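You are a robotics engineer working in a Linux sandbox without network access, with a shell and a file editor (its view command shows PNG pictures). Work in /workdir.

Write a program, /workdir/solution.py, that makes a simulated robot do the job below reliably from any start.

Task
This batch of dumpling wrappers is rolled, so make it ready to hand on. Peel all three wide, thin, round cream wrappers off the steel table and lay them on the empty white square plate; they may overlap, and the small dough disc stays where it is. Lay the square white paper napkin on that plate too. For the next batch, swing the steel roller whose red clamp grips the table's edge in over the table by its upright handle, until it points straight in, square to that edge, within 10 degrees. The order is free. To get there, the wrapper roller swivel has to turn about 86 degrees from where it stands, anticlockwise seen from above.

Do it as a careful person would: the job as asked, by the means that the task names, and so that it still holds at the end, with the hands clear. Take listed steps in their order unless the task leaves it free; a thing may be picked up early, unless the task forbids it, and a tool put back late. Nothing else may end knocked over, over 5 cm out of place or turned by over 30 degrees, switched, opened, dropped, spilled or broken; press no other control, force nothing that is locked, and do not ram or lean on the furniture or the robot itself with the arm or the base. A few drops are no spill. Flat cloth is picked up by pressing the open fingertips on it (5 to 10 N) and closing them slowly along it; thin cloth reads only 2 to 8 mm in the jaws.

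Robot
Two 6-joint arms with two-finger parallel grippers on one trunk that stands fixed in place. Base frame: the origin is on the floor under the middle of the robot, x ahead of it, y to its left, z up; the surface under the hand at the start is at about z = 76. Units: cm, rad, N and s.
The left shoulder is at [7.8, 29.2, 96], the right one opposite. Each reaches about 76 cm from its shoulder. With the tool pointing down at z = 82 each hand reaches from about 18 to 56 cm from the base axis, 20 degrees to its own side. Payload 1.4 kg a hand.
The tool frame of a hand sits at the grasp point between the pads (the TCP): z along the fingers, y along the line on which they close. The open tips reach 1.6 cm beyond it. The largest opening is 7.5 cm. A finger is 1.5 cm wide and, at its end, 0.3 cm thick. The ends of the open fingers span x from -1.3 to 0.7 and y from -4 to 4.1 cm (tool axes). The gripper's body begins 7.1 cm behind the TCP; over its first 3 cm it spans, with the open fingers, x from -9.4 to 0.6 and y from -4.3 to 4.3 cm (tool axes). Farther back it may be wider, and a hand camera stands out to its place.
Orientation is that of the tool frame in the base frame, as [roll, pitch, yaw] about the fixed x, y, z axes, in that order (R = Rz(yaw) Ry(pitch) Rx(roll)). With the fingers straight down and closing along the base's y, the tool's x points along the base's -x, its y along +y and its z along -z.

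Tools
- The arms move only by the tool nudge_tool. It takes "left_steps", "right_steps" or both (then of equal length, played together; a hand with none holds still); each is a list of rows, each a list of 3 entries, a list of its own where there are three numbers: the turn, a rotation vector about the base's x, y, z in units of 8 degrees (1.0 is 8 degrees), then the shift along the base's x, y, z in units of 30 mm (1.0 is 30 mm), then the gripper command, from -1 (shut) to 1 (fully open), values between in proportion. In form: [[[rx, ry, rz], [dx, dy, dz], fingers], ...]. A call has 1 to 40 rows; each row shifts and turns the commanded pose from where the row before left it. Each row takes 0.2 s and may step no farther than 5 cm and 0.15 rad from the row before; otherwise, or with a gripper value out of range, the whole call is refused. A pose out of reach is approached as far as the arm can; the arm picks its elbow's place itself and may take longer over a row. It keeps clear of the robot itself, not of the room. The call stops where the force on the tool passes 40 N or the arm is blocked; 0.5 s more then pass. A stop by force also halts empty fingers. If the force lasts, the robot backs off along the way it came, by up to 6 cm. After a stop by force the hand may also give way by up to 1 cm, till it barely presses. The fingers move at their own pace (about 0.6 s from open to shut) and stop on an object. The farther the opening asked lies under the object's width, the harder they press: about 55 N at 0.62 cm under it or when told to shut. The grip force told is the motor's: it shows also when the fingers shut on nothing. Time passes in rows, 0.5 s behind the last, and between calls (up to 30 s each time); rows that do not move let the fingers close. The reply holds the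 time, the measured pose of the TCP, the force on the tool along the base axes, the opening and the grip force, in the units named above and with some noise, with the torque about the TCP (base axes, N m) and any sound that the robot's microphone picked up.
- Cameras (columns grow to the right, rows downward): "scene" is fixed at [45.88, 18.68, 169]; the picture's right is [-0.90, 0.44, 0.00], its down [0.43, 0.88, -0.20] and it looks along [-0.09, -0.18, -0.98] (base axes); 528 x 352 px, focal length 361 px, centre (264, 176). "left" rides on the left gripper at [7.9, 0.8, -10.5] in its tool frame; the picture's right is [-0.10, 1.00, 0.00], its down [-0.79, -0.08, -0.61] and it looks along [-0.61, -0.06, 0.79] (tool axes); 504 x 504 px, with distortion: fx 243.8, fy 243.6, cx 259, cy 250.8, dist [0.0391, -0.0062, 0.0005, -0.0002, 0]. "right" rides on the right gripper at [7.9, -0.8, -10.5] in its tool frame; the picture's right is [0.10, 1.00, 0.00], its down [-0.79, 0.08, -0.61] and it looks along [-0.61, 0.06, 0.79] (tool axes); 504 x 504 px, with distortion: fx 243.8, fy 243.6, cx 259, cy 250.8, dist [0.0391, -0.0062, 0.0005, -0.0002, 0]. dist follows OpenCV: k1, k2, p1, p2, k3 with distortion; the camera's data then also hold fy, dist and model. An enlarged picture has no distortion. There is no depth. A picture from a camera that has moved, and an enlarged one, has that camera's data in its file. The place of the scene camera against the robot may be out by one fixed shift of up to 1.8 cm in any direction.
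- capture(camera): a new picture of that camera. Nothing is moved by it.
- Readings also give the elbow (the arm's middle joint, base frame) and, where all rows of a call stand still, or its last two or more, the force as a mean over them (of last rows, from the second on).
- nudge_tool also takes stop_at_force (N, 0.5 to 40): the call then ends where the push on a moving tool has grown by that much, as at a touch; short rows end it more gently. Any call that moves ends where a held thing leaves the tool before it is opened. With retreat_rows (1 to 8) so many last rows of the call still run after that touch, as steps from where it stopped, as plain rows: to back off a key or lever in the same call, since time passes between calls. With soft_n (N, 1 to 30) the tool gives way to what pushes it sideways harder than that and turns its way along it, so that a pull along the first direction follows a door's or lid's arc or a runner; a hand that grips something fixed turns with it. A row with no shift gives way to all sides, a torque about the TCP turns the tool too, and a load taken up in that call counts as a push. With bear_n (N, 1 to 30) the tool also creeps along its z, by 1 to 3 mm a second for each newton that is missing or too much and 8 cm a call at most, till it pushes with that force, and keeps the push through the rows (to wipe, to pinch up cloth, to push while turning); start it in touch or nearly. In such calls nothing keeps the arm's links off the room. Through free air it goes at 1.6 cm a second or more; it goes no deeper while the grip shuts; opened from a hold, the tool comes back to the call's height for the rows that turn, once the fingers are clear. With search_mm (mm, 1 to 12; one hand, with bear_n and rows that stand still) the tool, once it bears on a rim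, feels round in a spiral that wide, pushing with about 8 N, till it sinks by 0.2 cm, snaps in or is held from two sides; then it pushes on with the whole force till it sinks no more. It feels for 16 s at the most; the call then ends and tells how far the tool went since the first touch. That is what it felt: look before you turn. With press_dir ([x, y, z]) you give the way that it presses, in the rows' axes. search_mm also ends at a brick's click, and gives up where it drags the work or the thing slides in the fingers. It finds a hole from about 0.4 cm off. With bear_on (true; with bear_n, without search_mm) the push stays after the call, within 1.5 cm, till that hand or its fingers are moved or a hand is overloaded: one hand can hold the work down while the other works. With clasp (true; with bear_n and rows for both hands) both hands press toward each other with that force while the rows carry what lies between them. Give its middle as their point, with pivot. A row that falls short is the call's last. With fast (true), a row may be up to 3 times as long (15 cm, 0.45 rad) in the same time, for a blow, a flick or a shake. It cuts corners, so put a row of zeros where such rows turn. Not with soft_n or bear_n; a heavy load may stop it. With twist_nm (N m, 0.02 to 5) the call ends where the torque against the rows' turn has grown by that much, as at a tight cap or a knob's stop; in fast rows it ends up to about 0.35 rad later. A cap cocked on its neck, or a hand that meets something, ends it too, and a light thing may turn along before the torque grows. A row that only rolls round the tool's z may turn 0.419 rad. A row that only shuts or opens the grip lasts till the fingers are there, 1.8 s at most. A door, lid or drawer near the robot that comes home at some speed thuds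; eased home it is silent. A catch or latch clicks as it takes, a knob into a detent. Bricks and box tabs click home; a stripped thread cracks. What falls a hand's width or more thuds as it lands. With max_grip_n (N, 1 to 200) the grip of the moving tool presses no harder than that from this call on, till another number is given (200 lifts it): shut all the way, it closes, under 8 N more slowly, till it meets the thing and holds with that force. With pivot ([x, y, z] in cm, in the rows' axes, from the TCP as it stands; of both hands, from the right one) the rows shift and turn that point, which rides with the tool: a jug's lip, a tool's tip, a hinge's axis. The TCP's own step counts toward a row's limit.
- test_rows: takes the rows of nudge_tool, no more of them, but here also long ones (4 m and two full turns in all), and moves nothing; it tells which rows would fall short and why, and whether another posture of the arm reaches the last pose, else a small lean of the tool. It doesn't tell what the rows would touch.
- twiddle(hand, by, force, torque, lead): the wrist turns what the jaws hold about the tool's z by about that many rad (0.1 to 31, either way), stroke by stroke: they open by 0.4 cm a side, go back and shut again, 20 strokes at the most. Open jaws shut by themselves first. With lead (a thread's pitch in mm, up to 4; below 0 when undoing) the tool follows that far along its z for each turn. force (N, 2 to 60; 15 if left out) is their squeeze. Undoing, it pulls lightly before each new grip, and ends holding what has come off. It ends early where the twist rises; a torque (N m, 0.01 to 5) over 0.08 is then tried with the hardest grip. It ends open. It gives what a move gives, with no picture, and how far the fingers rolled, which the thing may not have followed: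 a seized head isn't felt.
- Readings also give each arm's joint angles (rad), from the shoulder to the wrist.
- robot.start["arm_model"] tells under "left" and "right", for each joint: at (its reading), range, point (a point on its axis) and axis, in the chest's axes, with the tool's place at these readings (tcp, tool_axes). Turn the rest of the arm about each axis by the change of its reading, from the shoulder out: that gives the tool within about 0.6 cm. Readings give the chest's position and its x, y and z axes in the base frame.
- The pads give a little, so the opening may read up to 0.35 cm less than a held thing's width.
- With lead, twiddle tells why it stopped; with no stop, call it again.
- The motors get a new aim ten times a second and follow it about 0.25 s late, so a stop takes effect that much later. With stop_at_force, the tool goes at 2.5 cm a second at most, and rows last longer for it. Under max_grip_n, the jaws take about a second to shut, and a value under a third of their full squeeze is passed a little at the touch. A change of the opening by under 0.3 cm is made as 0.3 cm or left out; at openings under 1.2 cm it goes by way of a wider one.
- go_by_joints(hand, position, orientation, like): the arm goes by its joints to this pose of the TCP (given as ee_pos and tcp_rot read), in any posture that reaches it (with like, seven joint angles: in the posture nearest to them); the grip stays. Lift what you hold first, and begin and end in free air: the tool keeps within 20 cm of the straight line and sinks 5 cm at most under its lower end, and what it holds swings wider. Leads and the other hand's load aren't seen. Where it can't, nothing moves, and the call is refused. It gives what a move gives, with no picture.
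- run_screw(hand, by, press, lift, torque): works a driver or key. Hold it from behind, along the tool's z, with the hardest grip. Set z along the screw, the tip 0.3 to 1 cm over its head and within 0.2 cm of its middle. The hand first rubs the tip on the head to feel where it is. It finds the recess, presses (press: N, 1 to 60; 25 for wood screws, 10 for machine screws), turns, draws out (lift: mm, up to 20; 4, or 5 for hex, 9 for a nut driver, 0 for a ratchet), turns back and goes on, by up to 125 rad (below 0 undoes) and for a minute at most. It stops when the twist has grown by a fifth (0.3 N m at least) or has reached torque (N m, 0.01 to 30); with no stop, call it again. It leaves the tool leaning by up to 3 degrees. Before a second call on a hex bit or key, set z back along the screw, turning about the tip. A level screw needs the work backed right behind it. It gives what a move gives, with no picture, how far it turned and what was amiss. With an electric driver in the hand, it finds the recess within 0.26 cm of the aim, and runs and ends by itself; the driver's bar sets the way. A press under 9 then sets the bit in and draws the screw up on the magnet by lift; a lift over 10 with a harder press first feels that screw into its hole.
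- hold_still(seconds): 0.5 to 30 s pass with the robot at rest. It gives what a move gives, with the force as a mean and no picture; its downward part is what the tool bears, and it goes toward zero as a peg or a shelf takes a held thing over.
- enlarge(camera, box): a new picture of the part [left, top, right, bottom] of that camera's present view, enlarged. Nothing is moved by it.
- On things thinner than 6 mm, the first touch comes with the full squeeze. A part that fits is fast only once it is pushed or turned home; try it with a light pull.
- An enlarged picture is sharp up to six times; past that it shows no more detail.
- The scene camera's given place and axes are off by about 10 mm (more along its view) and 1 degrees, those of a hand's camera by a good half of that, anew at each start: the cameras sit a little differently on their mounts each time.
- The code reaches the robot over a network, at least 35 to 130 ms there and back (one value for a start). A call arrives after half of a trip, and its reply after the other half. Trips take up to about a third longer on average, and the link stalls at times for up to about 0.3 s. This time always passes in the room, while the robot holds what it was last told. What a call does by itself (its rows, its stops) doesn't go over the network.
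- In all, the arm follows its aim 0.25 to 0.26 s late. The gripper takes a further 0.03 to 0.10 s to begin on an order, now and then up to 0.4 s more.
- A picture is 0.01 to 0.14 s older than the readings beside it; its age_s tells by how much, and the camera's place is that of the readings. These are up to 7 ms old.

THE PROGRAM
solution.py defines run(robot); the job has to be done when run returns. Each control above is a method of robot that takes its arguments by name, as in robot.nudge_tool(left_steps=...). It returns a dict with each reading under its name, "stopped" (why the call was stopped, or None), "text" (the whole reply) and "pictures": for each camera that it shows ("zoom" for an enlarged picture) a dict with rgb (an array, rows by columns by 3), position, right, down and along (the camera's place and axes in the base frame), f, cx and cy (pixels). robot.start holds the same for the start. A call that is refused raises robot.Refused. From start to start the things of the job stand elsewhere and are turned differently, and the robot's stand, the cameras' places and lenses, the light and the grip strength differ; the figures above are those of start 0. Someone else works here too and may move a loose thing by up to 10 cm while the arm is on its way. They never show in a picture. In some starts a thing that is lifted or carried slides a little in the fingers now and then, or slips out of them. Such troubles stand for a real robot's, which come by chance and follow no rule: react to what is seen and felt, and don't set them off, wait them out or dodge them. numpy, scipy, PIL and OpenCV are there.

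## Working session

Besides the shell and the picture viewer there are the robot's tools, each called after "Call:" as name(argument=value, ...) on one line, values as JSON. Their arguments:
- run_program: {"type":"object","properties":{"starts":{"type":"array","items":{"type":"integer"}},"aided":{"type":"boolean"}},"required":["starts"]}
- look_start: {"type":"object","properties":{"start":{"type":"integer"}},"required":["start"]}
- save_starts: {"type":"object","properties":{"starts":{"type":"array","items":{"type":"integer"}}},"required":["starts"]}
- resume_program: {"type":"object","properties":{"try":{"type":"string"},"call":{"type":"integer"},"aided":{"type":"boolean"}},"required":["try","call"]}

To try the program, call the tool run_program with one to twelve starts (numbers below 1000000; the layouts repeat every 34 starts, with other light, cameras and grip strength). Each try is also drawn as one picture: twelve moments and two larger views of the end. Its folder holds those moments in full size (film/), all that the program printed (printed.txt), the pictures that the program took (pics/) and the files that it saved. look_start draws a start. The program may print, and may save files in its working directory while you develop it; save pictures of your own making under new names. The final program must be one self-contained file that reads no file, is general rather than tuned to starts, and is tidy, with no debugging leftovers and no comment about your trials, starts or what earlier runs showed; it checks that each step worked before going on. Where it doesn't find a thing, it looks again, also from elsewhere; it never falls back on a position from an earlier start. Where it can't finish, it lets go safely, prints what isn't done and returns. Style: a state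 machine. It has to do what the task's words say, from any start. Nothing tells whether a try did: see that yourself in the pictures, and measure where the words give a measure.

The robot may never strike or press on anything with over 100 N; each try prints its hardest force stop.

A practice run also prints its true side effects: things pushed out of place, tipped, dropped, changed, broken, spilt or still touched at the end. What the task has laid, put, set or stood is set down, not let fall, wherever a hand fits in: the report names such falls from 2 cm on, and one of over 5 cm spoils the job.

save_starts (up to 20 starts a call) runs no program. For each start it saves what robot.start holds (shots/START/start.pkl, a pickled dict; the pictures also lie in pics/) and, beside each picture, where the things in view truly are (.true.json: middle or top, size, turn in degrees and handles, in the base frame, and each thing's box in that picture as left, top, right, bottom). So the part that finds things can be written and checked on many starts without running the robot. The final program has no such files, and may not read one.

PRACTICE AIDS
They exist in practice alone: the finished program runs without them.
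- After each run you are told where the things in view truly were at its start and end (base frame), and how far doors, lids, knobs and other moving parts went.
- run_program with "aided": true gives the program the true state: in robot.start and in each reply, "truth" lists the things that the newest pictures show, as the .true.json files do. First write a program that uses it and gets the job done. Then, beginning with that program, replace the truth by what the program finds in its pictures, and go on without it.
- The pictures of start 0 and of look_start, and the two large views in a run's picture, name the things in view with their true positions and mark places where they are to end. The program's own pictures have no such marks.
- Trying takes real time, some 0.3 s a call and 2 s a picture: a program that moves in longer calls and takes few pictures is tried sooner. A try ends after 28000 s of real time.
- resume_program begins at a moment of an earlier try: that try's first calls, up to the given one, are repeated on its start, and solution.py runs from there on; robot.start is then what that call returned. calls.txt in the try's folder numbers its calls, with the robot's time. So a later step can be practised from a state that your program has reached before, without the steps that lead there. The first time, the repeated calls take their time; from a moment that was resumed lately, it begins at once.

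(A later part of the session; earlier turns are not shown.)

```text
truly, at the end (base frame, cm): finished dumpling wrapper middle [19.8, 70.7, 76.1], its own corners [[15.8, 70.8, 76.1], [19.8, 66.8, 76.1], [23.9, 70.7, 76.1], [19.9, 74.7, 76.1]], 100% lying open; plate of wrappers middle [22.9, 49.4, 77.0], turned -139.0 degrees; finished dumpling wrapper middle [11.3, 62.2, 76.1], its own corners [[7.2, 62.2, 76.1], [11.3, 58.3, 76.1], [15.6, 62.2, 76.1], [11.3, 66.3, 76.1]], 100% lying open; finished dumpling wrapper middle [32.5, 66.5, 76.1], its own corners [[28.4, 66.6, 76.1], [32.4, 62.3, 76.1], [36.5, 66.9, 76.1], [32.6, 70.6, 76.1]], 100% lying open; paper napkin middle [44.5, 54.5, 76.1], its own corners [[37.8, 52.6, 76.0], [45.7, 47.5, 76.0], [51.2, 55.6, 76.0], [43.3, 60.9, 76.1]], 100% lying open; wrapper roller swivel middle [35.2, 25.1, 78.1], turned to 0.0 degrees (shut 0.0, open 360.0); dough disc middle [34.6, 36.0, 76.5]; dough piece middle [44.5, 65.6, 77.2]; dough piece middle [51.6, 63.0, 77.2]; dough piece middle [48.5, 69.1, 77.2]; dough piece middle [39.7, 76.3, 77.1]; dough piece middle [55.0, 61.5, 77.2]; dough piece middle [52.4, 66.5, 77.2]; wrapper roller handle middle [55.8, 9.1, 81.7], turned to -0.0 degrees (shut 0.0, open 30.0); dough piece middle [48.2, 72.4, 77.3]; wrapper roller middle [45.7, 16.6, 78.0], turned to 0.0 degrees (shut 0.0, open 360.0)
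truly, parts that move: wrapper roller swivel turns from 0 (shut) to 360 (open) degrees: 0 at the start, 0 to 0 on the way, 0 at the end; wrapper roller turns from 0 (shut) to 360 (open) degrees: 0 at the start, 0 to 0 on the way, 0 at the end; wrapper roller handle turns from 0 (shut) to 30 (open) degrees: -0 at the start, -0 to -0 on the way, -0 at the end
Traceback (most recent call last):
  File "solution.py", line 319, in run
    for p in sweep(A): A.travel(p,step=3.5); robot.capture(camera=A.side)
                       ~~~~~~~~^^^^^^^^^^^^
  File "solution.py", line 275, in travel
    self.follow(self.swing_path(goal, step), opening, 1.4 * step, dwell=1)
    ~~~~~~~~~~~^^^^^^^^^^^^^^^^^^^^^^^^^^^^^^^^^^^^^^^^^^^^^^^^^^^^^^^^^^^
  File "solution.py", line 240, in follow
    commands = [self.command(pose, press) for pose in poses]
                ~~~~~~~~~~~~^^^^^^^^^^^^^
  File "solution.py", line 224, in command
    raise Blocked("out of reach")
<run_path>.Blocked: out of reach

start 61: the program crashed; ended at 12 s after 6 calls; force stops 0; side effects: none; picture: runs/010_start61/film.png
truly, at the start (base frame, cm): finished dumpling wrapper middle [23.3, 60.1, 76.1], its own corners [[19.3, 60.2, 76.1], [23.3, 56.2, 76.1], [27.5, 60.0, 76.1], [23.4, 64.1, 76.1]], 100% lying open; plate of wrappers middle [26.6, 33.4, 77.0], turned 139.0 degrees; finished dumpling wrapper middle [14.8, 51.6, 76.1], its own corners [[10.7, 51.6, 76.1], [14.8, 47.7, 76.1], [19.1, 51.6, 76.1], [14.8, 55.7, 76.1]], 100% lying open; finished dumpling wrapper middle [36.1, 55.9, 76.1], its own corners [[32.0, 56.0, 76.1], [35.9, 51.7, 76.1], [40.0, 56.3, 76.1], [36.2, 60.0, 76.1]], 100% lying open; paper napkin middle [48.1, 43.9, 76.1], its own corners [[41.3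, 42.0, 76.0], [49.2, 36.9, 76.0], [54.7, 45.0, 76.0], [46.9, 50.3, 76.1]], 100% lying open; wrapper roller swivel middle [38.7, 14.5, 78.1], turned to 0.0 degrees (shut 0.0, open 360.0); wrapper roller middle [49.2, 6.0, 78.0], turned to 0.0 degrees (shut 0.0, open 360.0); dough disc middle [38.2, 25.4, 76.5]; dough piece middle [48.0, 55.0, 77.2]; wrapper roller handle middle [59.3, -1.5, 81.7], turned to -0.0 degrees (shut 0.0, open 30.0); dough piece middle [55.2, 52.4, 77.2]; dough piece middle [52.0, 58.5, 77.2]; dough piece middle [43.3, 65.7, 77.1]; dough piece middle [58.5, 50.9, 77.2]; dough piece middle [56.0, 55.8, 77.2]; dough piece middle [51.7, 61.8, 77.3]
truly, at the end (base frame, cm): finished dumpling wrapper middle [23.3, 60.1, 76.1], its own corners [[19.3, 60.2, 76.1], [23.3, 56.2, 76.1], [27.5, 60.0, 76.1], [23.4, 64.1, 76.1]], 100% lying open; plate of wrappers middle [26.6, 33.4, 77.0], turned 139.0 degrees; finished dumpling wrapper middle [14.8, 51.6, 76.1], its own corners [[10.7, 51.6, 76.1], [14.8, 47.7, 76.1], [19.1, 51.6, 76.1], [14.8, 55.7, 76.1]], 100% lying open; finished dumpling wrapper middle [36.1, 55.9, 76.1], its own corners [[32.0, 56.0, 76.1], [35.9, 51.7, 76.1], [40.0, 56.3, 76.1], [36.2, 60.0, 76.1]], 100% lying open; paper napkin middle [48.1, 43.9, 76.1], its own corners [[41.3, 42.0, 76.0], [49.2, 36.9, 76.0], [54.7, 45.0, 76.0], [46.9, 50.3, 76.1]], 100% lying open; wrapper roller swivel middle [38.7, 14.5, 78.1], turned to 0.0 degrees (shut 0.0, open 360.0); dough piece middle [48.0, 55.0, 77.2]; dough disc middle [38.2, 25.4, 76.5]; dough piece middle [43.3, 65.7, 77.1]; dough piece middle [42.1, 68.6, 77.2]; dough piece middle [45.9, 67.2, 77.2]; dough piece middle [52.0, 58.5, 77.2]; dough piece middle [55.2, 52.4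, 77.2]; dough piece middle [51.7, 61.8, 77.3]; wrapper roller middle [49.2, 6.0, 78.0], turned to 0.0 degrees (shut 0.0, open 360.0); wrapper roller handle middle [59.3, -1.5, 81.7], turned to -0.0 degrees (shut 0.0, open 30.0)
truly, parts that move: wrapper roller swivel turns from 0 (shut) to 360 (open) degrees: 0 at the start, 0 to 0 on the way, 0 at the end; wrapper roller turns from 0 (shut) to 360 (open) degrees: 0 at the start, 0 to 0 on the way, 0 at the end; wrapper roller handle turns from 0 (shut) to 30 (open) degrees: -0 at the start, -0 to -0 on the way, -0 at the end
Traceback (most recent call last):
  File "solution.py", line 319, in run
    for p in sweep(A): A.travel(p,step=3.5); robot.capture(camera=A.side)
                       ~~~~~~~~^^^^^^^^^^^^
  File "solution.py", line 275, in travel
    self.follow(self.swing_path(goal, step), opening, 1.4 * step, dwell=1)
    ~~~~~~~~~~~^^^^^^^^^^^^^^^^^^^^^^^^^^^^^^^^^^^^^^^^^^^^^^^^^^^^^^^^^^^
  File "solution.py", line 240, in follow
    commands = [self.command(pose, press) for pose in poses]
                ~~~~~~~~~~~~^^^^^^^^^^^^^
  File "solution.py", line 224, in command
    raise Blocked("out of reach")
<run_path>.Blocked: out of reach

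start 21: the program crashed; ended at 10 s after 5 calls; force stops 0; side effects: none; picture: runs/010_start21/film.png
truly, at the start (base frame, cm): finished dumpling wrapper middle [54.0, 31.0, 76.1], its own corners [[51.2, 33.9, 76.1], [51.2, 28.3, 76.1], [56.9, 28.0, 76.1], [56.8, 33.7, 76.1]], 100% lying open; plate of wrappers middle [38.6, 14.0, 77.0], turned -167.0 degrees; finished dumpling wrapper middle [42.0, 31.0, 76.1], its own corners [[39.1, 33.9, 76.1], [39.2, 28.2, 76.1], [45.0, 28.0, 76.1], [44.9, 33.9, 76.1]], 100% lying open; finished dumpling wrapper middle [60.0, 19.0, 76.1], its own corners [[57.2, 22.0, 76.1], [56.9, 16.1, 76.1], [63.1, 16.5, 76.1], [63.0, 21.8, 76.1]], 100% lying open; paper napkin middle [60.0, 2.0, 76.1], its own corners [[53.9, 5.5, 76.0], [55.9, -3.7, 76.0], [65.5, -1.9, 76.0], [63.7, 7.4, 76.1]], 100% lying open; wrapper roller swivel middle [32.6, -12.1, 78.1], turned to 0.0 degrees (shut 0.0, open 360.0); wrapper roller middle [34.0, -25.6, 78.0], turned to 0.0 degrees (shut 0.0, open 360.0); wrapper roller handle middle [35.8, -38.0, 81.7], turned to -0.0 degrees (shut 0.0, open 30.0); dough disc middle [40.0, -4.0, 76.5]; dough piece middle [65.2, -17.9, 77.2]; dough piece middle [66.5, -15.3, 77.3]; dough piece middle [70.8, -16.7, 77.1]; dough piece middle [69.9, -11.8, 77.2]
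truly, at the end (base frame, cm): finished dumpling wrapper middle [54.0, 31.0, 76.1], its own corners [[51.2, 33.9, 76.1], [51.2, 28.3, 76.1], [56.9, 28.0, 76.1], [56.8, 33.7, 76.1]], 100% lying open; plate of wrappers middle [38.6, 14.0, 77.0], turned -167.0 degrees; finished dumpling wrapper middle [42.0, 31.0, 76.1], its own corners [[39.1, 33.9, 76.1], [39.2, 28.2, 76.1], [45.0, 28.0, 76.1], [44.9, 33.9, 76.1]], 100% lying open; finished dumpling wrapper middle [60.0, 19.0, 76.1], its own corners [[57.2, 22.0, 76.1], [56.9, 16.1, 76.1], [63.1, 16.5, 76.1], [63.0, 21.8, 76.1]], 100% lying open; paper napkin middle [60.0, 2.0, 76.1], its own corners [[53.9, 5.5, 76.0], [55.9, -3.7, 76.0], [65.5, -1.9, 76.0], [63.7, 7.4, 76.1]], 100% lying open; wrapper roller swivel middle [32.6, -12.1, 78.1], turned to 0.0 degrees (shut 0.0, open 360.0); wrapper roller middle [34.0, -25.6, 78.0], turned to 0.0 degrees (shut 0.0, open 360.0); dough disc middle [40.0, -4.0, 76.5]; wrapper roller handle middle [35.8, -38.0, 81.7], turned to -0.0 degrees (shut 0.0, open 30.0); plastic dough scraper middle [40.1, 75.0, 76.8], turned -78.0 degrees
truly, parts that move: wrapper roller swivel turns from 0 (shut) to 360 (open) degrees: 0 at the start, 0 to 0 on the way, 0 at the end; wrapper roller turns from 0 (shut) to 360 (open) degrees: 0 at the start, 0 to 0 on the way, 0 at the end; wrapper roller handle turns from 0 (shut) to 30 (open) degrees: -0 at the start, -0 to -0 on the way, -0 at the end
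Traceback (most recent call last):
  File "solution.py", line 319, in run
    for p in sweep(A): A.travel(p,step=3.5); robot.capture(camera=A.side)
                       ~~~~~~~~^^^^^^^^^^^^
  File "solution.py", line 275, in travel
    self.follow(self.swing_path(goal, step), opening, 1.4 * step, dwell=1)
    ~~~~~~~~~~~^^^^^^^^^^^^^^^^^^^^^^^^^^^^^^^^^^^^^^^^^^^^^^^^^^^^^^^^^^^
  File "solution.py", line 240, in follow
    commands = [self.command(pose, press) for pose in poses]
                ~~~~~~~~~~~~^^^^^^^^^^^^^
  File "solution.py", line 224, in command
    raise Blocked("out of reach")
<run_path>.Blocked: out of reach

start 65: the program crashed; ended at 12 s after 6 calls; force stops 0; side effects: none; picture: runs/010_start65/film.png
truly, at the start (base frame, cm): finished dumpling wrapper middle [59.0, 36.0, 76.1], its own corners [[56.2, 38.9, 76.1], [56.2, 33.3, 76.1], [61.9, 33.0, 76.1], [61.8, 38.7, 76.1]], 100% lying open; plate of wrappers middle [45.0, 20.3, 77.0], turned 95.0 degrees; finished dumpling wrapper middle [47.0, 36.0, 76.1], its own corners [[44.1, 38.9, 76.1], [44.2, 33.2, 76.1], [50.0, 33.0, 76.1], [49.9, 38.9, 76.1]], 100% lying open; finished dumpling wrapper middle [65.0, 24.0, 76.1], its own corners [[62.2, 27.0, 76.1], [61.9, 21.1, 76.1], [68.1, 21.5, 76.1], [68.0, 26.8, 76.1]], 100% lying open; paper napkin middle [65.0, 7.0, 76.1], its own corners [[58.9, 10.5, 76.0], [60.9, 1.3, 76.0], [70.5, 3.1, 76.0], [68.7, 12.4, 76.1]], 100% lying open; wrapper roller swivel middle [37.6, -7.1, 78.1], turned to 0.0 degrees (shut 0.0, open 360.0); dough disc middle [45.0, 1.0, 76.5]; wrapper roller middle [39.0, -20.6, 78.0], turned to 0.0 degrees (shut 0.0, open 360.0); wrapper roller handle middle [40.8, -33.0, 81.7],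 turned to -0.0 degrees (shut 0.0, open 30.0); dough piece middle [72.9, 14.9, 77.2]; dough piece middle [76.1, 8.1, 77.2]; dough piece middle [77.3, 4.6, 77.2]
truly, at the end (base frame, cm): finished dumpling wrapper middle [59.0, 36.0, 76.1], its own corners [[56.2, 38.9, 76.1], [56.2, 33.3, 76.1], [61.9, 33.0, 76.1], [61.8, 38.7, 76.1]], 100% lying open; plate of wrappers middle [45.0, 20.3, 77.0], turned 95.0 degrees; finished dumpling wrapper middle [47.0, 36.0, 76.1], its own corners [[44.1, 38.9, 76.1], [44.2, 33.2, 76.1], [50.0, 33.0, 76.1], [49.9, 38.9, 76.1]], 100% lying open; finished dumpling wrapper middle [65.0, 24.0, 76.1], its own corners [[62.2, 27.0, 76.1], [61.9, 21.1, 76.1], [68.1, 21.5, 76.1], [68.0, 26.8, 76.1]], 100% lying open; paper napkin middle [65.0, 7.0, 76.1], its own corners [[58.9, 10.5, 76.0], [60.9, 1.3, 76.0], [70.5, 3.1, 76.0], [68.7, 12.4, 76.1]], 100% lying open; wrapper roller swivel middle [37.6, -7.1, 78.1], turned to 0.0 degrees (shut 0.0, open 360.0); wrapper roller middle [39.0, -20.6, 78.0], turned to 0.0 degrees (shut 0.0, open 360.0); wrapper roller handle middle [40.8, -33.0, 81.7], turned to -0.0 degrees (shut 0.0, open 30.0); dough disc middle [45.0, 1.0, 76.5]
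truly, parts that move: wrapper roller swivel turns from 0 (shut) to 360 (open) degrees: 0 at the start, 0 to 0 on the way, 0 at the end; wrapper roller turns from 0 (shut) to 360 (open) degrees: 0 at the start, 0 to 0 on the way, 0 at the end; wrapper roller handle turns from 0 (shut) to 30 (open) degrees: -0 at the start, -0 to -0 on the way, -0 at the end
Traceback (most recent call last):
  File "solution.py", line 319, in run
    for p in sweep(A): A.travel(p,step=3.5); robot.capture(camera=A.side)
                       ~~~~~~~~^^^^^^^^^^^^
  File "solution.py", line 275, in travel
    self.follow(self.swing_path(goal, step), opening, 1.4 * step, dwell=1)
    ~~~~~~~~~~~^^^^^^^^^^^^^^^^^^^^^^^^^^^^^^^^^^^^^^^^^^^^^^^^^^^^^^^^^^^
  File "solution.py", line 240, in follow
    commands = [self.command(pose, press) for pose in poses]
                ~~~~~~~~~~~~^^^^^^^^^^^^^
  File "solution.py", line 224, in command
    raise Blocked("out of reach")
<run_path>.Blocked: out of reach

start 121: the program crashed; ended at 11 s after 6 calls; force stops 0; side effects: none; picture: runs/010_start121/film.png
truly, at the start (base frame, cm): finished dumpling wrapper middle [64.0, 31.0, 76.1], its own corners [[61.2, 33.9, 76.1], [61.2, 28.3, 76.1], [66.9, 28.0, 76.1], [66.8, 33.7, 76.1]], 100% lying open; plate of wrappers middle [48.8, 11.0, 77.0], turned -68.0 degrees; finished dumpling wrapper middle [52.0, 31.0, 76.1], its own corners [[49.1, 33.9, 76.1], [49.2, 28.2, 76.1], [55.0, 28.0, 76.1], [54.9, 33.9, 76.1]], 100% lying open; finished dumpling wrapper middle [70.0, 19.0, 76.1], its own corners [[67.2, 22.0, 76.1], [66.9, 16.1, 76.1], [73.1, 16.5, 76.1], [73.0, 21.8, 76.1]], 100% lying open; paper napkin middle [70.0, 2.0, 76.1], its own corners [[63.9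, 5.5, 76.0], [65.9, -3.7, 76.0], [75.5, -1.9, 76.0], [73.7, 7.4, 76.1]], 100% lying open; wrapper roller swivel middle [42.6, -12.1, 78.1], turned to 0.0 degrees (shut 0.0, open 360.0); wrapper roller middle [44.0, -25.6, 78.0], turned to 0.0 degrees (shut 0.0, open 360.0); dough disc middle [50.0, -4.0, 76.5]; wrapper roller handle middle [45.8, -38.0, 81.7], turned to -0.0 degrees (shut 0.0, open 30.0)
truly, at the end (base frame, cm): finished dumpling wrapper middle [64.0, 31.0, 76.1], its own corners [[61.2, 33.9, 76.1], [61.2, 28.3, 76.1], [66.9, 28.0, 76.1], [66.8, 33.7, 76.1]], 100% lying open; plate of wrappers middle [48.8, 11.0, 77.0], turned -68.0 degrees; finished dumpling wrapper middle [52.0, 31.0, 76.1], its own corners [[49.1, 33.9, 76.1], [49.2, 28.2, 76.1], [55.0, 28.0, 76.1], [54.9, 33.9, 76.1]], 100% lying open; finished dumpling wrapper middle [70.0, 19.0, 76.1], its own corners [[67.2, 22.0, 76.1], [66.9, 16.1, 76.1], [73.1, 16.5, 76.1], [73.0, 21.8, 76.1]], 100% lying open; paper napkin middle [70.0, 2.0, 76.1], its own corners [[63.9, 5.5, 76.0], [65.9, -3.7, 76.0], [75.5, -1.9, 76.0], [73.7, 7.4, 76.1]], 100% lying open; wrapper roller swivel middle [42.6, -12.1, 78.1], turned to 0.0 degrees (shut 0.0, open 360.0); wrapper roller middle [44.0, -25.6, 78.0], turned to 0.0 degrees (shut 0.0, open 360.0); wrapper roller handle middle [45.8, -38.0, 81.7], turned to -0.0 degrees (shut 0.0, open 30.0); dough disc middle [50.0, -4.0, 76.5]
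truly, parts that move: wrapper roller swivel turns from 0 (shut) to 360 (open) degrees: 0 at the start, 0 to 0 on the way, 0 at the end; wrapper roller turns from 0 (shut) to 360 (open) degrees: 0 at the start, 0 to 0 on the way, 0 at the end; wrapper roller handle turns from 0 (shut) to 30 (open) degrees: -0 at the start, -0 to -0 on the way, -0 at the end
Traceback (most recent call last):
  File "solution.py", line 319, in run
    for p in sweep(A): A.travel(p,step=3.5); robot.capture(camera=A.side)
                       ~~~~~~~~^^^^^^^^^^^^
  File "solution.py", line 275, in travel
    self.follow(self.swing_path(goal, step), opening, 1.4 * step, dwell=1)
    ~~~~~~~~~~~^^^^^^^^^^^^^^^^^^^^^^^^^^^^^^^^^^^^^^^^^^^^^^^^^^^^^^^^^^^
  File "solution.py", line 240, in follow
    commands = [self.command(pose, press) for pose in poses]
                ~~~~~~~~~~~~^^^^^^^^^^^^^
  File "solution.py", line 224, in command
    raise Blocked("out of reach")
<run_path>.Blocked: out of reach

start 150: the program crashed; ended at 13 s after 7 calls; force stops 0; side effects: none; picture: runs/010_start150/film.png
truly, at the start (base frame, cm): finished dumpling wrapper middle [59.0, 26.0, 76.1], its own corners [[56.2, 28.9, 76.1], [56.2, 23.3, 76.1], [61.9, 23.0, 76.1], [61.8, 28.7, 76.1]], 100% lying open; plate of wrappers middle [44.3, 7.7, 77.0], turned -75.0 degrees; finished dumpling wrapper middle [47.0, 26.0, 76.1], its own corners [[44.1, 28.9, 76.1], [44.2, 23.2, 76.1], [50.0, 23.0, 76.1], [49.9, 28.9, 76.1]], 100% lying open; finished dumpling wrapper middle [65.0, 14.0, 76.1], its own corners [[62.2, 17.0, 76.1], [61.9, 11.1, 76.1], [68.1, 11.5, 76.1], [68.0, 16.8, 76.1]], 100% lying open; paper napkin middle [65.0, -3.0, 76.1], its own corners [[58.9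, 0.5, 76.0], [60.9, -8.7, 76.0], [70.5, -6.9, 76.0], [68.7, 2.4, 76.1]], 100% lying open; wrapper roller swivel middle [37.6, -17.1, 78.1], turned to 0.0 degrees (shut 0.0, open 360.0); wrapper roller middle [39.0, -30.6, 78.0], turned to 0.0 degrees (shut 0.0, open 360.0); wrapper roller handle middle [40.8, -43.0, 81.7], turned to -0.0 degrees (shut 0.0, open 30.0); dough disc middle [45.0, -9.0, 76.5]; dough piece middle [70.2, -22.9, 77.2]; dough piece middle [71.5, -20.3, 77.3]
truly, at the end (base frame, cm): finished dumpling wrapper middle [59.0, 26.0, 76.1], its own corners [[56.2, 28.9, 76.1], [56.2, 23.3, 76.1], [61.9, 23.0, 76.1], [61.8, 28.7, 76.1]], 100% lying open; plate of wrappers middle [44.3, 7.7, 77.0], turned -75.0 degrees; finished dumpling wrapper middle [47.0, 26.0, 76.1], its own corners [[44.1, 28.9, 76.1], [44.2, 23.2, 76.1], [50.0, 23.0, 76.1], [49.9, 28.9, 76.1]], 100% lying open; finished dumpling wrapper middle [65.0, 14.0, 76.1], its own corners [[62.2, 17.0, 76.1], [61.9, 11.1, 76.1], [68.1, 11.5, 76.1], [68.0, 16.8, 76.1]], 100% lying open; paper napkin middle [65.0, -3.0, 76.1], its own corners [[58.9, 0.5, 76.0], [60.9, -8.7, 76.0], [70.5, -6.9, 76.0], [68.7, 2.4, 76.1]], 100% lying open; wrapper roller swivel middle [37.6, -17.1, 78.1], turned to 0.0 degrees (shut 0.0, open 360.0); wrapper roller middle [39.0, -30.6, 78.0], turned to 0.0 degrees (shut 0.0, open 360.0); dough disc middle [45.0, -9.0, 76.5]; wrapper roller handle middle [40.8, -43.0, 81.7], turned to -0.0 degrees (shut 0.0, open 30.0); plastic dough scraper middle [45.1, 70.0, 76.8], turned -78.0 degrees
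truly, parts that move: wrapper roller swivel turns from 0 (shut) to 360 (open) degrees: 0 at the start, 0 to 0 on the way, 0 at the end; wrapper roller turns from 0 (shut) to 360 (open) degrees: 0 at the start, 0 to 0 on the way, 0 at the end; wrapper roller handle turns from 0 (shut) to 30 (open) degrees: -0 at the start, -0 to -0 on the way, -0 at the end
Traceback (most recent call last):
  File "solution.py", line 319, in run
    for p in sweep(A): A.travel(p,step=3.5); robot.capture(camera=A.side)
                       ~~~~~~~~^^^^^^^^^^^^
  File "solution.py", line 275, in travel
    self.follow(self.swing_path(goal, step), opening, 1.4 * step, dwell=1)
    ~~~~~~~~~~~^^^^^^^^^^^^^^^^^^^^^^^^^^^^^^^^^^^^^^^^^^^^^^^^^^^^^^^^^^^
  File "solution.py", line 240, in follow
    commands = [self.command(pose, press) for pose in poses]
                ~~~~~~~~~~~~^^^^^^^^^^^^^
  File "solution.py", line 224, in command
    raise Blocked("out of reach")
<run_path>.Blocked: out of reach
```

```bash
cd /workdir; ls; ls dev runs; cat dev/head0.py dev/p_motion.py
```

```text
dev
pics
runs
shots
solution.py
start0
dev:
common.py
e1.py
e2.py
e3.py
e4.py
e5.py
e6.py
e7.py
e8.py
h.png
head0.py
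kin.py
left_med.png
lib0.py
m0.png
m18.png
m27.png
m9.png
mont.py
p_motion.py
p_motion_v1.py
plot.py
rec.py
right_med.png
t1.py
t10.py
t2.py
t3.py
t4.py
t5.pkl
t5.py
t6.py
t7.py
t8.py
t9.py
v.png
vis0.py
vis1.py

runs:
003_start0
004_start2
005_start12
005_start2
005_start20
005_start23
005_start27
005_start31
006_start12
006_start2
006_start27
007_start12
007_start20
007_start27
008_start12
008_start2
008_start20
008_start31
009_start20
010_start0
010_start121
010_start150
010_start20
010_start21
010_start23
010_start24
010_start36
010_start52
010_start61
010_start65
010_start77
import itertools
from dataclasses import dataclass, field, replace

import cv2
import numpy as np
from scipy import ndimage, signal
from scipy.optimize import least_squares
from scipy.spatial.transform import Rotation

DEG = np.pi / 180
UP = np.array([0.0, 0.0, 1.0])
TABLE = 76.0
MAX_OPENING = 7.5
FINGER_REACH = 1.6        # from the TCP to the fingertips
TOUCH = TABLE + 1.65      # height of the TCP with the fingertips on a sheet


# ---------------------------------------------------------------- geometry

def unit(angle):
    """The level unit vector of a heading."""
    return np.array([np.cos(angle), np.sin(angle), 0.0])


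def bearing(vector):
    return float(np.arctan2(vector[1], vector[0]))


def wrapped(angle):
    return (angle + np.pi) % (2 * np.pi) - np.pi


def at_height(point, z):
    return np.array([point[0], point[1], z], float)


def apart(a, b):
    """The level distance of two points."""
    return float(np.hypot(a[0] - b[0], a[1] - b[1]))


def turn_matrix(vector):
    return Rotation.from_rotvec(vector).as_matrix()


def turn_between(before, after):
    return Rotation.from_matrix(after @ before.T).as_rotvec()


@dataclass
class Pose:
    """A tool that leans out by `tilt` along `heading`, its fingertips `roll` off level."""
    point: np.ndarray
    heading: float
    tilt: float
    roll: float = 0.0

    @property
    def axes(self):
        c, s = np.cos(self.heading), np.sin(self.heading)
        ct, st = np.cos(self.tilt), np.sin(self.tilt)
        level = np.array([[-ct * c, -s, st * c], [-ct * s, c, st * s], [-st, 0, -ct]])
        return turn_matrix(self.roll * unit(self.heading)) @ level

    def moved(self, shift):
        return replace(self, point=self.point + shift)

    def at(self, z):
        return replace(self, point=at_height(self.point, z))

    def back(self, distance):
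        return self.moved(-distance * unit(self.heading))


# ---------------------------------------------------------------- arms

class Chain:
    """The kinematics of one arm."""
    JOINTS = [0, 1, 3, 4, 5, 6]
    COMPLIANCE = 1 / np.array([80.0, 80.0, 80.0, 20.0, 10.0, 10.0])  # rad per N m
    ELBOW_BEND = 0.5  # a straighter arm has its rows cut short

    def __init__(self, start, side):
        model = start["arm_model"][side]
        chest, origin = np.array(start["chest axes"]).T, np.array(start["chest position"])
        self.rest = np.array(model["at"])[self.JOINTS]
        self.limits = np.array(model["range"])[self.JOINTS] + [0.07, -0.07]
        self.limits[2, 0] = self.ELBOW_BEND
        self.points = np.array(model["point"])[self.JOINTS] @ chest.T + origin
        axes = np.array(model["axis"])[self.JOINTS] @ chest.T
        self.axes = axes / np.linalg.norm(axes, axis=1)[:, None]
        self.tcp = chest @ np.array(model["tcp"]) + origin
        self.tool = Rotation.from_matrix(chest @ np.array(model["tool_axes"]).T).as_matrix()

    def forward(self, angles):
        """The tool's place, its axes and the Jacobian (cm, rad)."""
        turn, shift, axes, points = np.eye(3), np.zeros(3), [], []
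        steps = turn_matrix(self.axes * (angles - self.rest)[:, None])
        for axis, point, step in zip(self.axes, self.points, steps):
            axes.append(turn @ axis)
            points.append(turn @ point + shift)
            shift, turn = shift + turn @ (point - step @ point), turn @ step
        tcp, axes = turn @ self.tcp + shift, np.array(axes)
        return tcp, turn @ self.tool, np.vstack([np.cross(axes, tcp - points).T, axes.T])

    def solve(self, point, axes, offsets):
        """The readings of joints that are `offsets` out at this tool pose; None if out of reach."""
        weight = np.array([1, 1, 1, 20, 20, 20])
        angles = self.rest.copy()
        for _ in range(40):
            tcp, tool, jacobian = self.forward(angles + offsets)
            error = weight * np.r_[point - tcp, turn_between(tool, axes)]
            if np.linalg.norm(error) < 0.03:
                return angles
            jacobian = weight[:, None] * jacobian
            step = jacobian.T @ np.linalg.solve(jacobian @ jacobian.T + np.eye(6), error)
            before = angles
            angles = np.clip(angles + step * min(1, 0.4 / np.abs(step).max()), *self.limits.T)
            if np.abs(angles - before).max() < 1e-4:
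                break
        return None

    def give(self, angles, force):
        """How far the soft joints yield to a push from below at the TCP."""
        return self.COMPLIANCE * self.forward(angles)[2][2] / 100 * force


class Errors:
    """How an arm and its camera truly stand against their readings."""
    SPREAD = np.r_[np.array([1.0, 1.2, 1.5, 3.5, 2.5, 2.5]) * DEG, [2.0] * 3, [0.5 * DEG] * 3, 0.3, 0.3, 0.45]

    def __init__(self, values=np.zeros(15)):
        self.values = values
        self.joints, self.shift, self.camera_turn, self.camera_shift = np.split(values, [6, 9, 12])


class Blocked(Exception):
    """A move could not be made to its end."""


class Arm:
    """One arm, moved by true tool poses."""

    def __init__(self, robot, side):
        self.robot, self.side = robot, side
        self.outward = 1 if side == "left" else -1
        self.chain = Chain(robot.start, side)
        self.shoulder = self.chain.points[0]
        self.errors = Errors()
        self.reading = robot.start
        self.opening = self.width
        self.aim = self.read_tool

    def read(self, name):
        return np.array(self.reading[f"{self.side}_{name}"], float)

    @property
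    def width(self):
        return float(self.read("grip_width"))

    @property
    def angles(self):
        return self.read("joint angles")[Chain.JOINTS]

    @property
    def read_tool(self):
        return self.read("ee_pos"), Rotation.from_euler("xyz", self.read("tcp_rot")).as_matrix()

    def true_tool(self, angles, errors):
        point, axes, _ = self.chain.forward(angles + errors.joints)
        return point + errors.shift, axes

    @property
    def pose(self):
        point, axes = self.true_tool(self.angles, self.errors)
        heading = wrapped(bearing(axes[:, 1]) - np.pi / 2)
        tilt = np.arctan2(axes[:, 2] @ unit(heading), -axes[2, 2])
        return Pose(point, heading, float(tilt), float(np.arcsin(axes[2, 1])))

    def heading_to(self, point):
        return bearing(np.asarray(point)[:2] - self.shoulder[:2])

    def span_to(self, point):
        return apart(point, self.shoulder)

    def out(self, heading, span, z, tilt):
        """The pose that stands `span` from the shoulder along `heading`."""
        return Pose(at_height(self.shoulder + span * unit(heading), z), heading, tilt)

    def solve(self, pose):
        return self.chain.solve(pose.point - self.errors.shift, pose.axes, self.errors.joints)

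    def cramped(self, pose):
        """Whether the hand would come too near its own shoulder."""
        return self.span_to(pose.point) < 19 + 0.4 * max(pose.tilt / DEG, 0)

    def reaches(self, pose):
        return not self.cramped(pose) and self.solve(pose) is not None

    def leaning(self, pose, most):
        """`pose`, leaning out as little farther as its reach needs; None past the tilt `most`."""
        low, high = pose.tilt, most
        if self.solve(pose) is not None:
            return None if self.cramped(pose) else pose
        if self.solve(replace(pose, tilt=high)) is None:
            return None
        while high - low > 1 * DEG:
            middle = (low + high) / 2
            low, high = (middle, high) if self.solve(replace(pose, tilt=middle)) is None else (low, middle)
        return replace(pose, tilt=high)

    def drawn_in(self, pose):
        """`pose`, or the nearest one toward or away from the shoulder that is in reach."""
        inward = -unit(self.heading_to(pose.point)) * (1 if self.span_to(pose.point) > 35 else -1)
        for distance in np.arange(0, 25, 0.5):
            if self.reaches(pose.moved(distance * inward)):
                return pose.moved(distance * inward)
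        raise Blocked("out of reach")

    def command(self, pose, press=0.0):
        """What to command for the tool to stand at `pose`, bearing down with `press` N."""
        angles = self.solve(pose)
        if angles is None:
            raise Blocked("out of reach")
        angles = np.clip(angles - self.chain.give(angles, press), *(self.chain.limits + [-0.04, 0.04]).T)
        return self.chain.forward(angles)[:2]

    def grip(self, opening):
        return float(np.clip(2 * opening / MAX_OPENING - 1, -1, 1))

    def send(self, rows, **options):
        for first in range(0, len(rows), 40):
            self.reading = self.robot.nudge_tool(**{f"{self.side}_steps": rows[first:first + 40]}, **options)
            if self.reading["stopped"] or "out of reach" in self.reading["text"]:
                self.aim = self.read_tool
                raise Blocked(self.reading["stopped"] or "out of reach")

    def follow(self, poses, opening=None, step=2.5, dwell=0, press=0.0, **options):
        """Runs through `poses` in rows of at most `step` cm, then stands for `dwell` rows."""
        commands = [self.command(pose, press) for pose in poses]
        self.opening = self.opening if opening is None else opening
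        grip, rows = self.grip(self.opening), []
        for point, axes in commands:
            shift, turn = point - self.aim[0], turn_between(self.aim[1], axes)
            count = max(1, int(np.ceil(max(np.linalg.norm(shift) / step, np.linalg.norm(turn) / 0.1))))
            rows += [[(turn / count / (8 * DEG)).tolist(), (shift / count / 3).tolist(), grip]] * count
            self.aim = (point, axes)
        self.send(rows + [[[0, 0, 0], [0, 0, 0], grip]] * dwell, **options)

    def on_aim(self):
        """In free air: whether the tool is where it was sent. If not, it starts afresh from there."""
        point, axes = self.read_tool
        if np.linalg.norm(point - self.aim[0]) < 1.8 and np.linalg.norm(turn_between(axes, self.aim[1])) < 4 * DEG:
            return True
        self.aim = (point, axes)
        return False

    def swing_path(self, goal, step):
        """Poses that lead round the shoulder to `goal`, leaning out where they must."""
        start = self.pose
        ends = [np.array([self.heading_to(p.point), self.span_to(p.point), p.point[2], p.tilt,
                          wrapped(p.heading - self.heading_to(p.point))]) for p in (start, goal)]
        count = int(np.ceil(max(np.linalg.norm(goal.point - start.point) / step,
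                                np.linalg.norm(turn_between(start.axes, goal.axes)) / 0.09, 1)))
        path = []
        for share in np.arange(1, count) / count:
            heading, span, z, tilt, aside = ends[0] + share * (ends[1] - ends[0])
            pose = replace(self.out(heading, span, z, tilt), heading=heading + aside)
            path.append(self.leaning(pose, tilt + 10 * DEG) or self.drawn_in(pose))
        return path + [goal]

    def travel(self, goal, opening=None, step=3.0):
        """Swings to `goal` through free air."""
        for _ in range(2):
            self.follow(self.swing_path(goal, step), opening, 1.4 * step, dwell=1)
            if self.on_aim():
                return
        raise Blocked("the hand did not arrive")

    def rise(self, z, step=2.0):
        """Goes straight up to `z`, and in toward the shoulder where that is out of reach."""
        pose = self.pose
        if pose.point[2] < z - 0.5:
            heights = np.linspace(pose.point[2], z, int((z - pose.point[2]) / step) + 2)[1:]
            self.follow([self.drawn_in(pose.at(height)) for height in heights], step=1.5 * step)
            self.on_aim()

    def ease_fingers(self, opening, step=0.5):
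        """Opens or closes the fingers slowly, with the arm at rest."""
        count = max(1, int(abs(opening - self.opening) / step))
        openings = np.linspace(self.opening, opening, count + 1)[1:]
        self.opening = opening
        self.send([[[0, 0, 0], [0, 0, 0], self.grip(each)] for each in openings])
```

```bash
cd /workdir/dev; cat rec.py e8.py common.py
```

```text
import pickle as _pk, time as _tm
def say(*a): print(*a,file=open('out.txt','a'))
class Recorder:
    def __init__(s,robot):
        s.r=robot; s.start=robot.start; s.Refused=robot.Refused; s.log=[]; s.tag=''
        _pk.dump({k:v for k,v in robot.start.items() if k!='pictures'},open('start.pkl','wb'))
    def __getattr__(s,name):
        def call(**k):
            r=getattr(s.r,name)(**k)
            e=dict(call=name,tag=s.tag,args={a:b for a,b in k.items() if 'steps' not in a},side='left' if 'left_steps' in k else 'right',r={a:b for a,b in r.items() if a not in('pictures',)},
                   pics={c:{a:b for a,b in p.items() if a!='rgb'} for c,p in r.get('pictures',{}).items()})
            with open('log.pkl','ab') as f: _pk.dump(e,f)
            return r
        return call
def sweep(arm):
    o=arm.outward
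    return [arm.out(o*h*DEG,sp,z,t*DEG) for h,sp,z,t in ((-35,27,102,6),(0,25,103,2),(35,25,102,8),(68,27,103,4),(55,42,101,22),(22,43,103,26),(-5,44,101,22),(-30,44,102,28))]
def park(arm): arm.rise(98); arm.travel(arm.out(arm.outward*40*DEG,25,100,8*DEG),7.5)
def run(robot):
    robot=Recorder(robot); L=Arm(robot,'left'); R=Arm(robot,'right'); T=robot.start['truth']
    park(R); park(L); robot.tag='scene'; T=robot.capture(camera='scene')['truth']
    robot.tag='survey'
    for A in (R,L):
        for p in sweep(A): A.travel(p,step=3.5); robot.capture(camera=A.side)
        if A is R: park(R)
    if abs(robot.start['left_ee_pos'][0]-36.39)<0.3:
        for h in (-35,0,40,75):
          for z in (77.6,87,100):
            for tilt in (-10,2,15):
                ok=[]
                for span in (15,17,19,21,23,25):
                    g=L.out(h*DEG,span,z,tilt*DEG); m=L.out(h*DEG,32,z,tilt*DEG); m0=L.out(h*DEG,32,102,10*DEG)
                    ps=[L.aim]+[(p.point,p.axes) for p in (m0,m,g)]
                    rows=[[(turn_between(a,b)/(8*DEG)).tolist(),((q-p)/3).tolist(),1] for (p,a),(q,b) in zip(ps,ps[1:])]
                    if 'every row is in reach' in robot.r.test_rows(left_steps=rows)['text']: break
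                say(h,z,tilt,span)
    for t in T:
        kind='wrapper' if 'dumpling' in t['name'] else 'napkin' if 'napkin' in t['name'] else 'plate' if 'plate' in t['name'] else None
        if not kind: continue
        c=np.array(t['centre']); h=L.heading_to(c); robot.tag=kind
        g=L.leaning(Pose(at_height(c-(3.5 if kind=='napkin' else 0)*unit(h),TOUCH),h,2*DEG),52*DEG)
        L.travel(L.drawn_in(g.at(93 if kind=='plate' else 88)),7.5); robot.capture(camera='left')
    piv=np.array([t['pivot'] for t in T if 'swivel' in t['name']][0]); a0=bearing([t['axis'] for t in T if t['name']=='wrapper roller'][0])
    L.rise(97); robot.tag='handle'
    if piv[1]>5: A=L
    else: A=R; park(L)
    H=piv+27.2*unit(a0)
    A.travel(A.drawn_in(Pose(at_height(H-8*unit(a0),99),a0,15*DEG)),7.5); robot.capture(camera=A.side)
    A.travel(A.drawn_in(Pose(at_height(H-6*unit(a0),90),a0,40*DEG)),7.5); robot.capture(camera=A.side)
import pickle, json, numpy as np, cv2
def load(s): return pickle.load(open(f'/workdir/shots/{s}/start.pkl','rb'))
def truth(s):
    out=[];seen=set()
    for c in ('scene','left','right'):
        for t in json.load(open(f'/workdir/shots/{s}/pics/000_{c}.true.json'))['things']:
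            k=(t['name'],tuple(t['centre']))
            if k not in seen: seen.add(k); out.append(t)
    return out
def save(name,rgb): cv2.imwrite(name,cv2.cvtColor(np.ascontiguousarray(rgb),cv2.COLOR_RGB2BGR))
```

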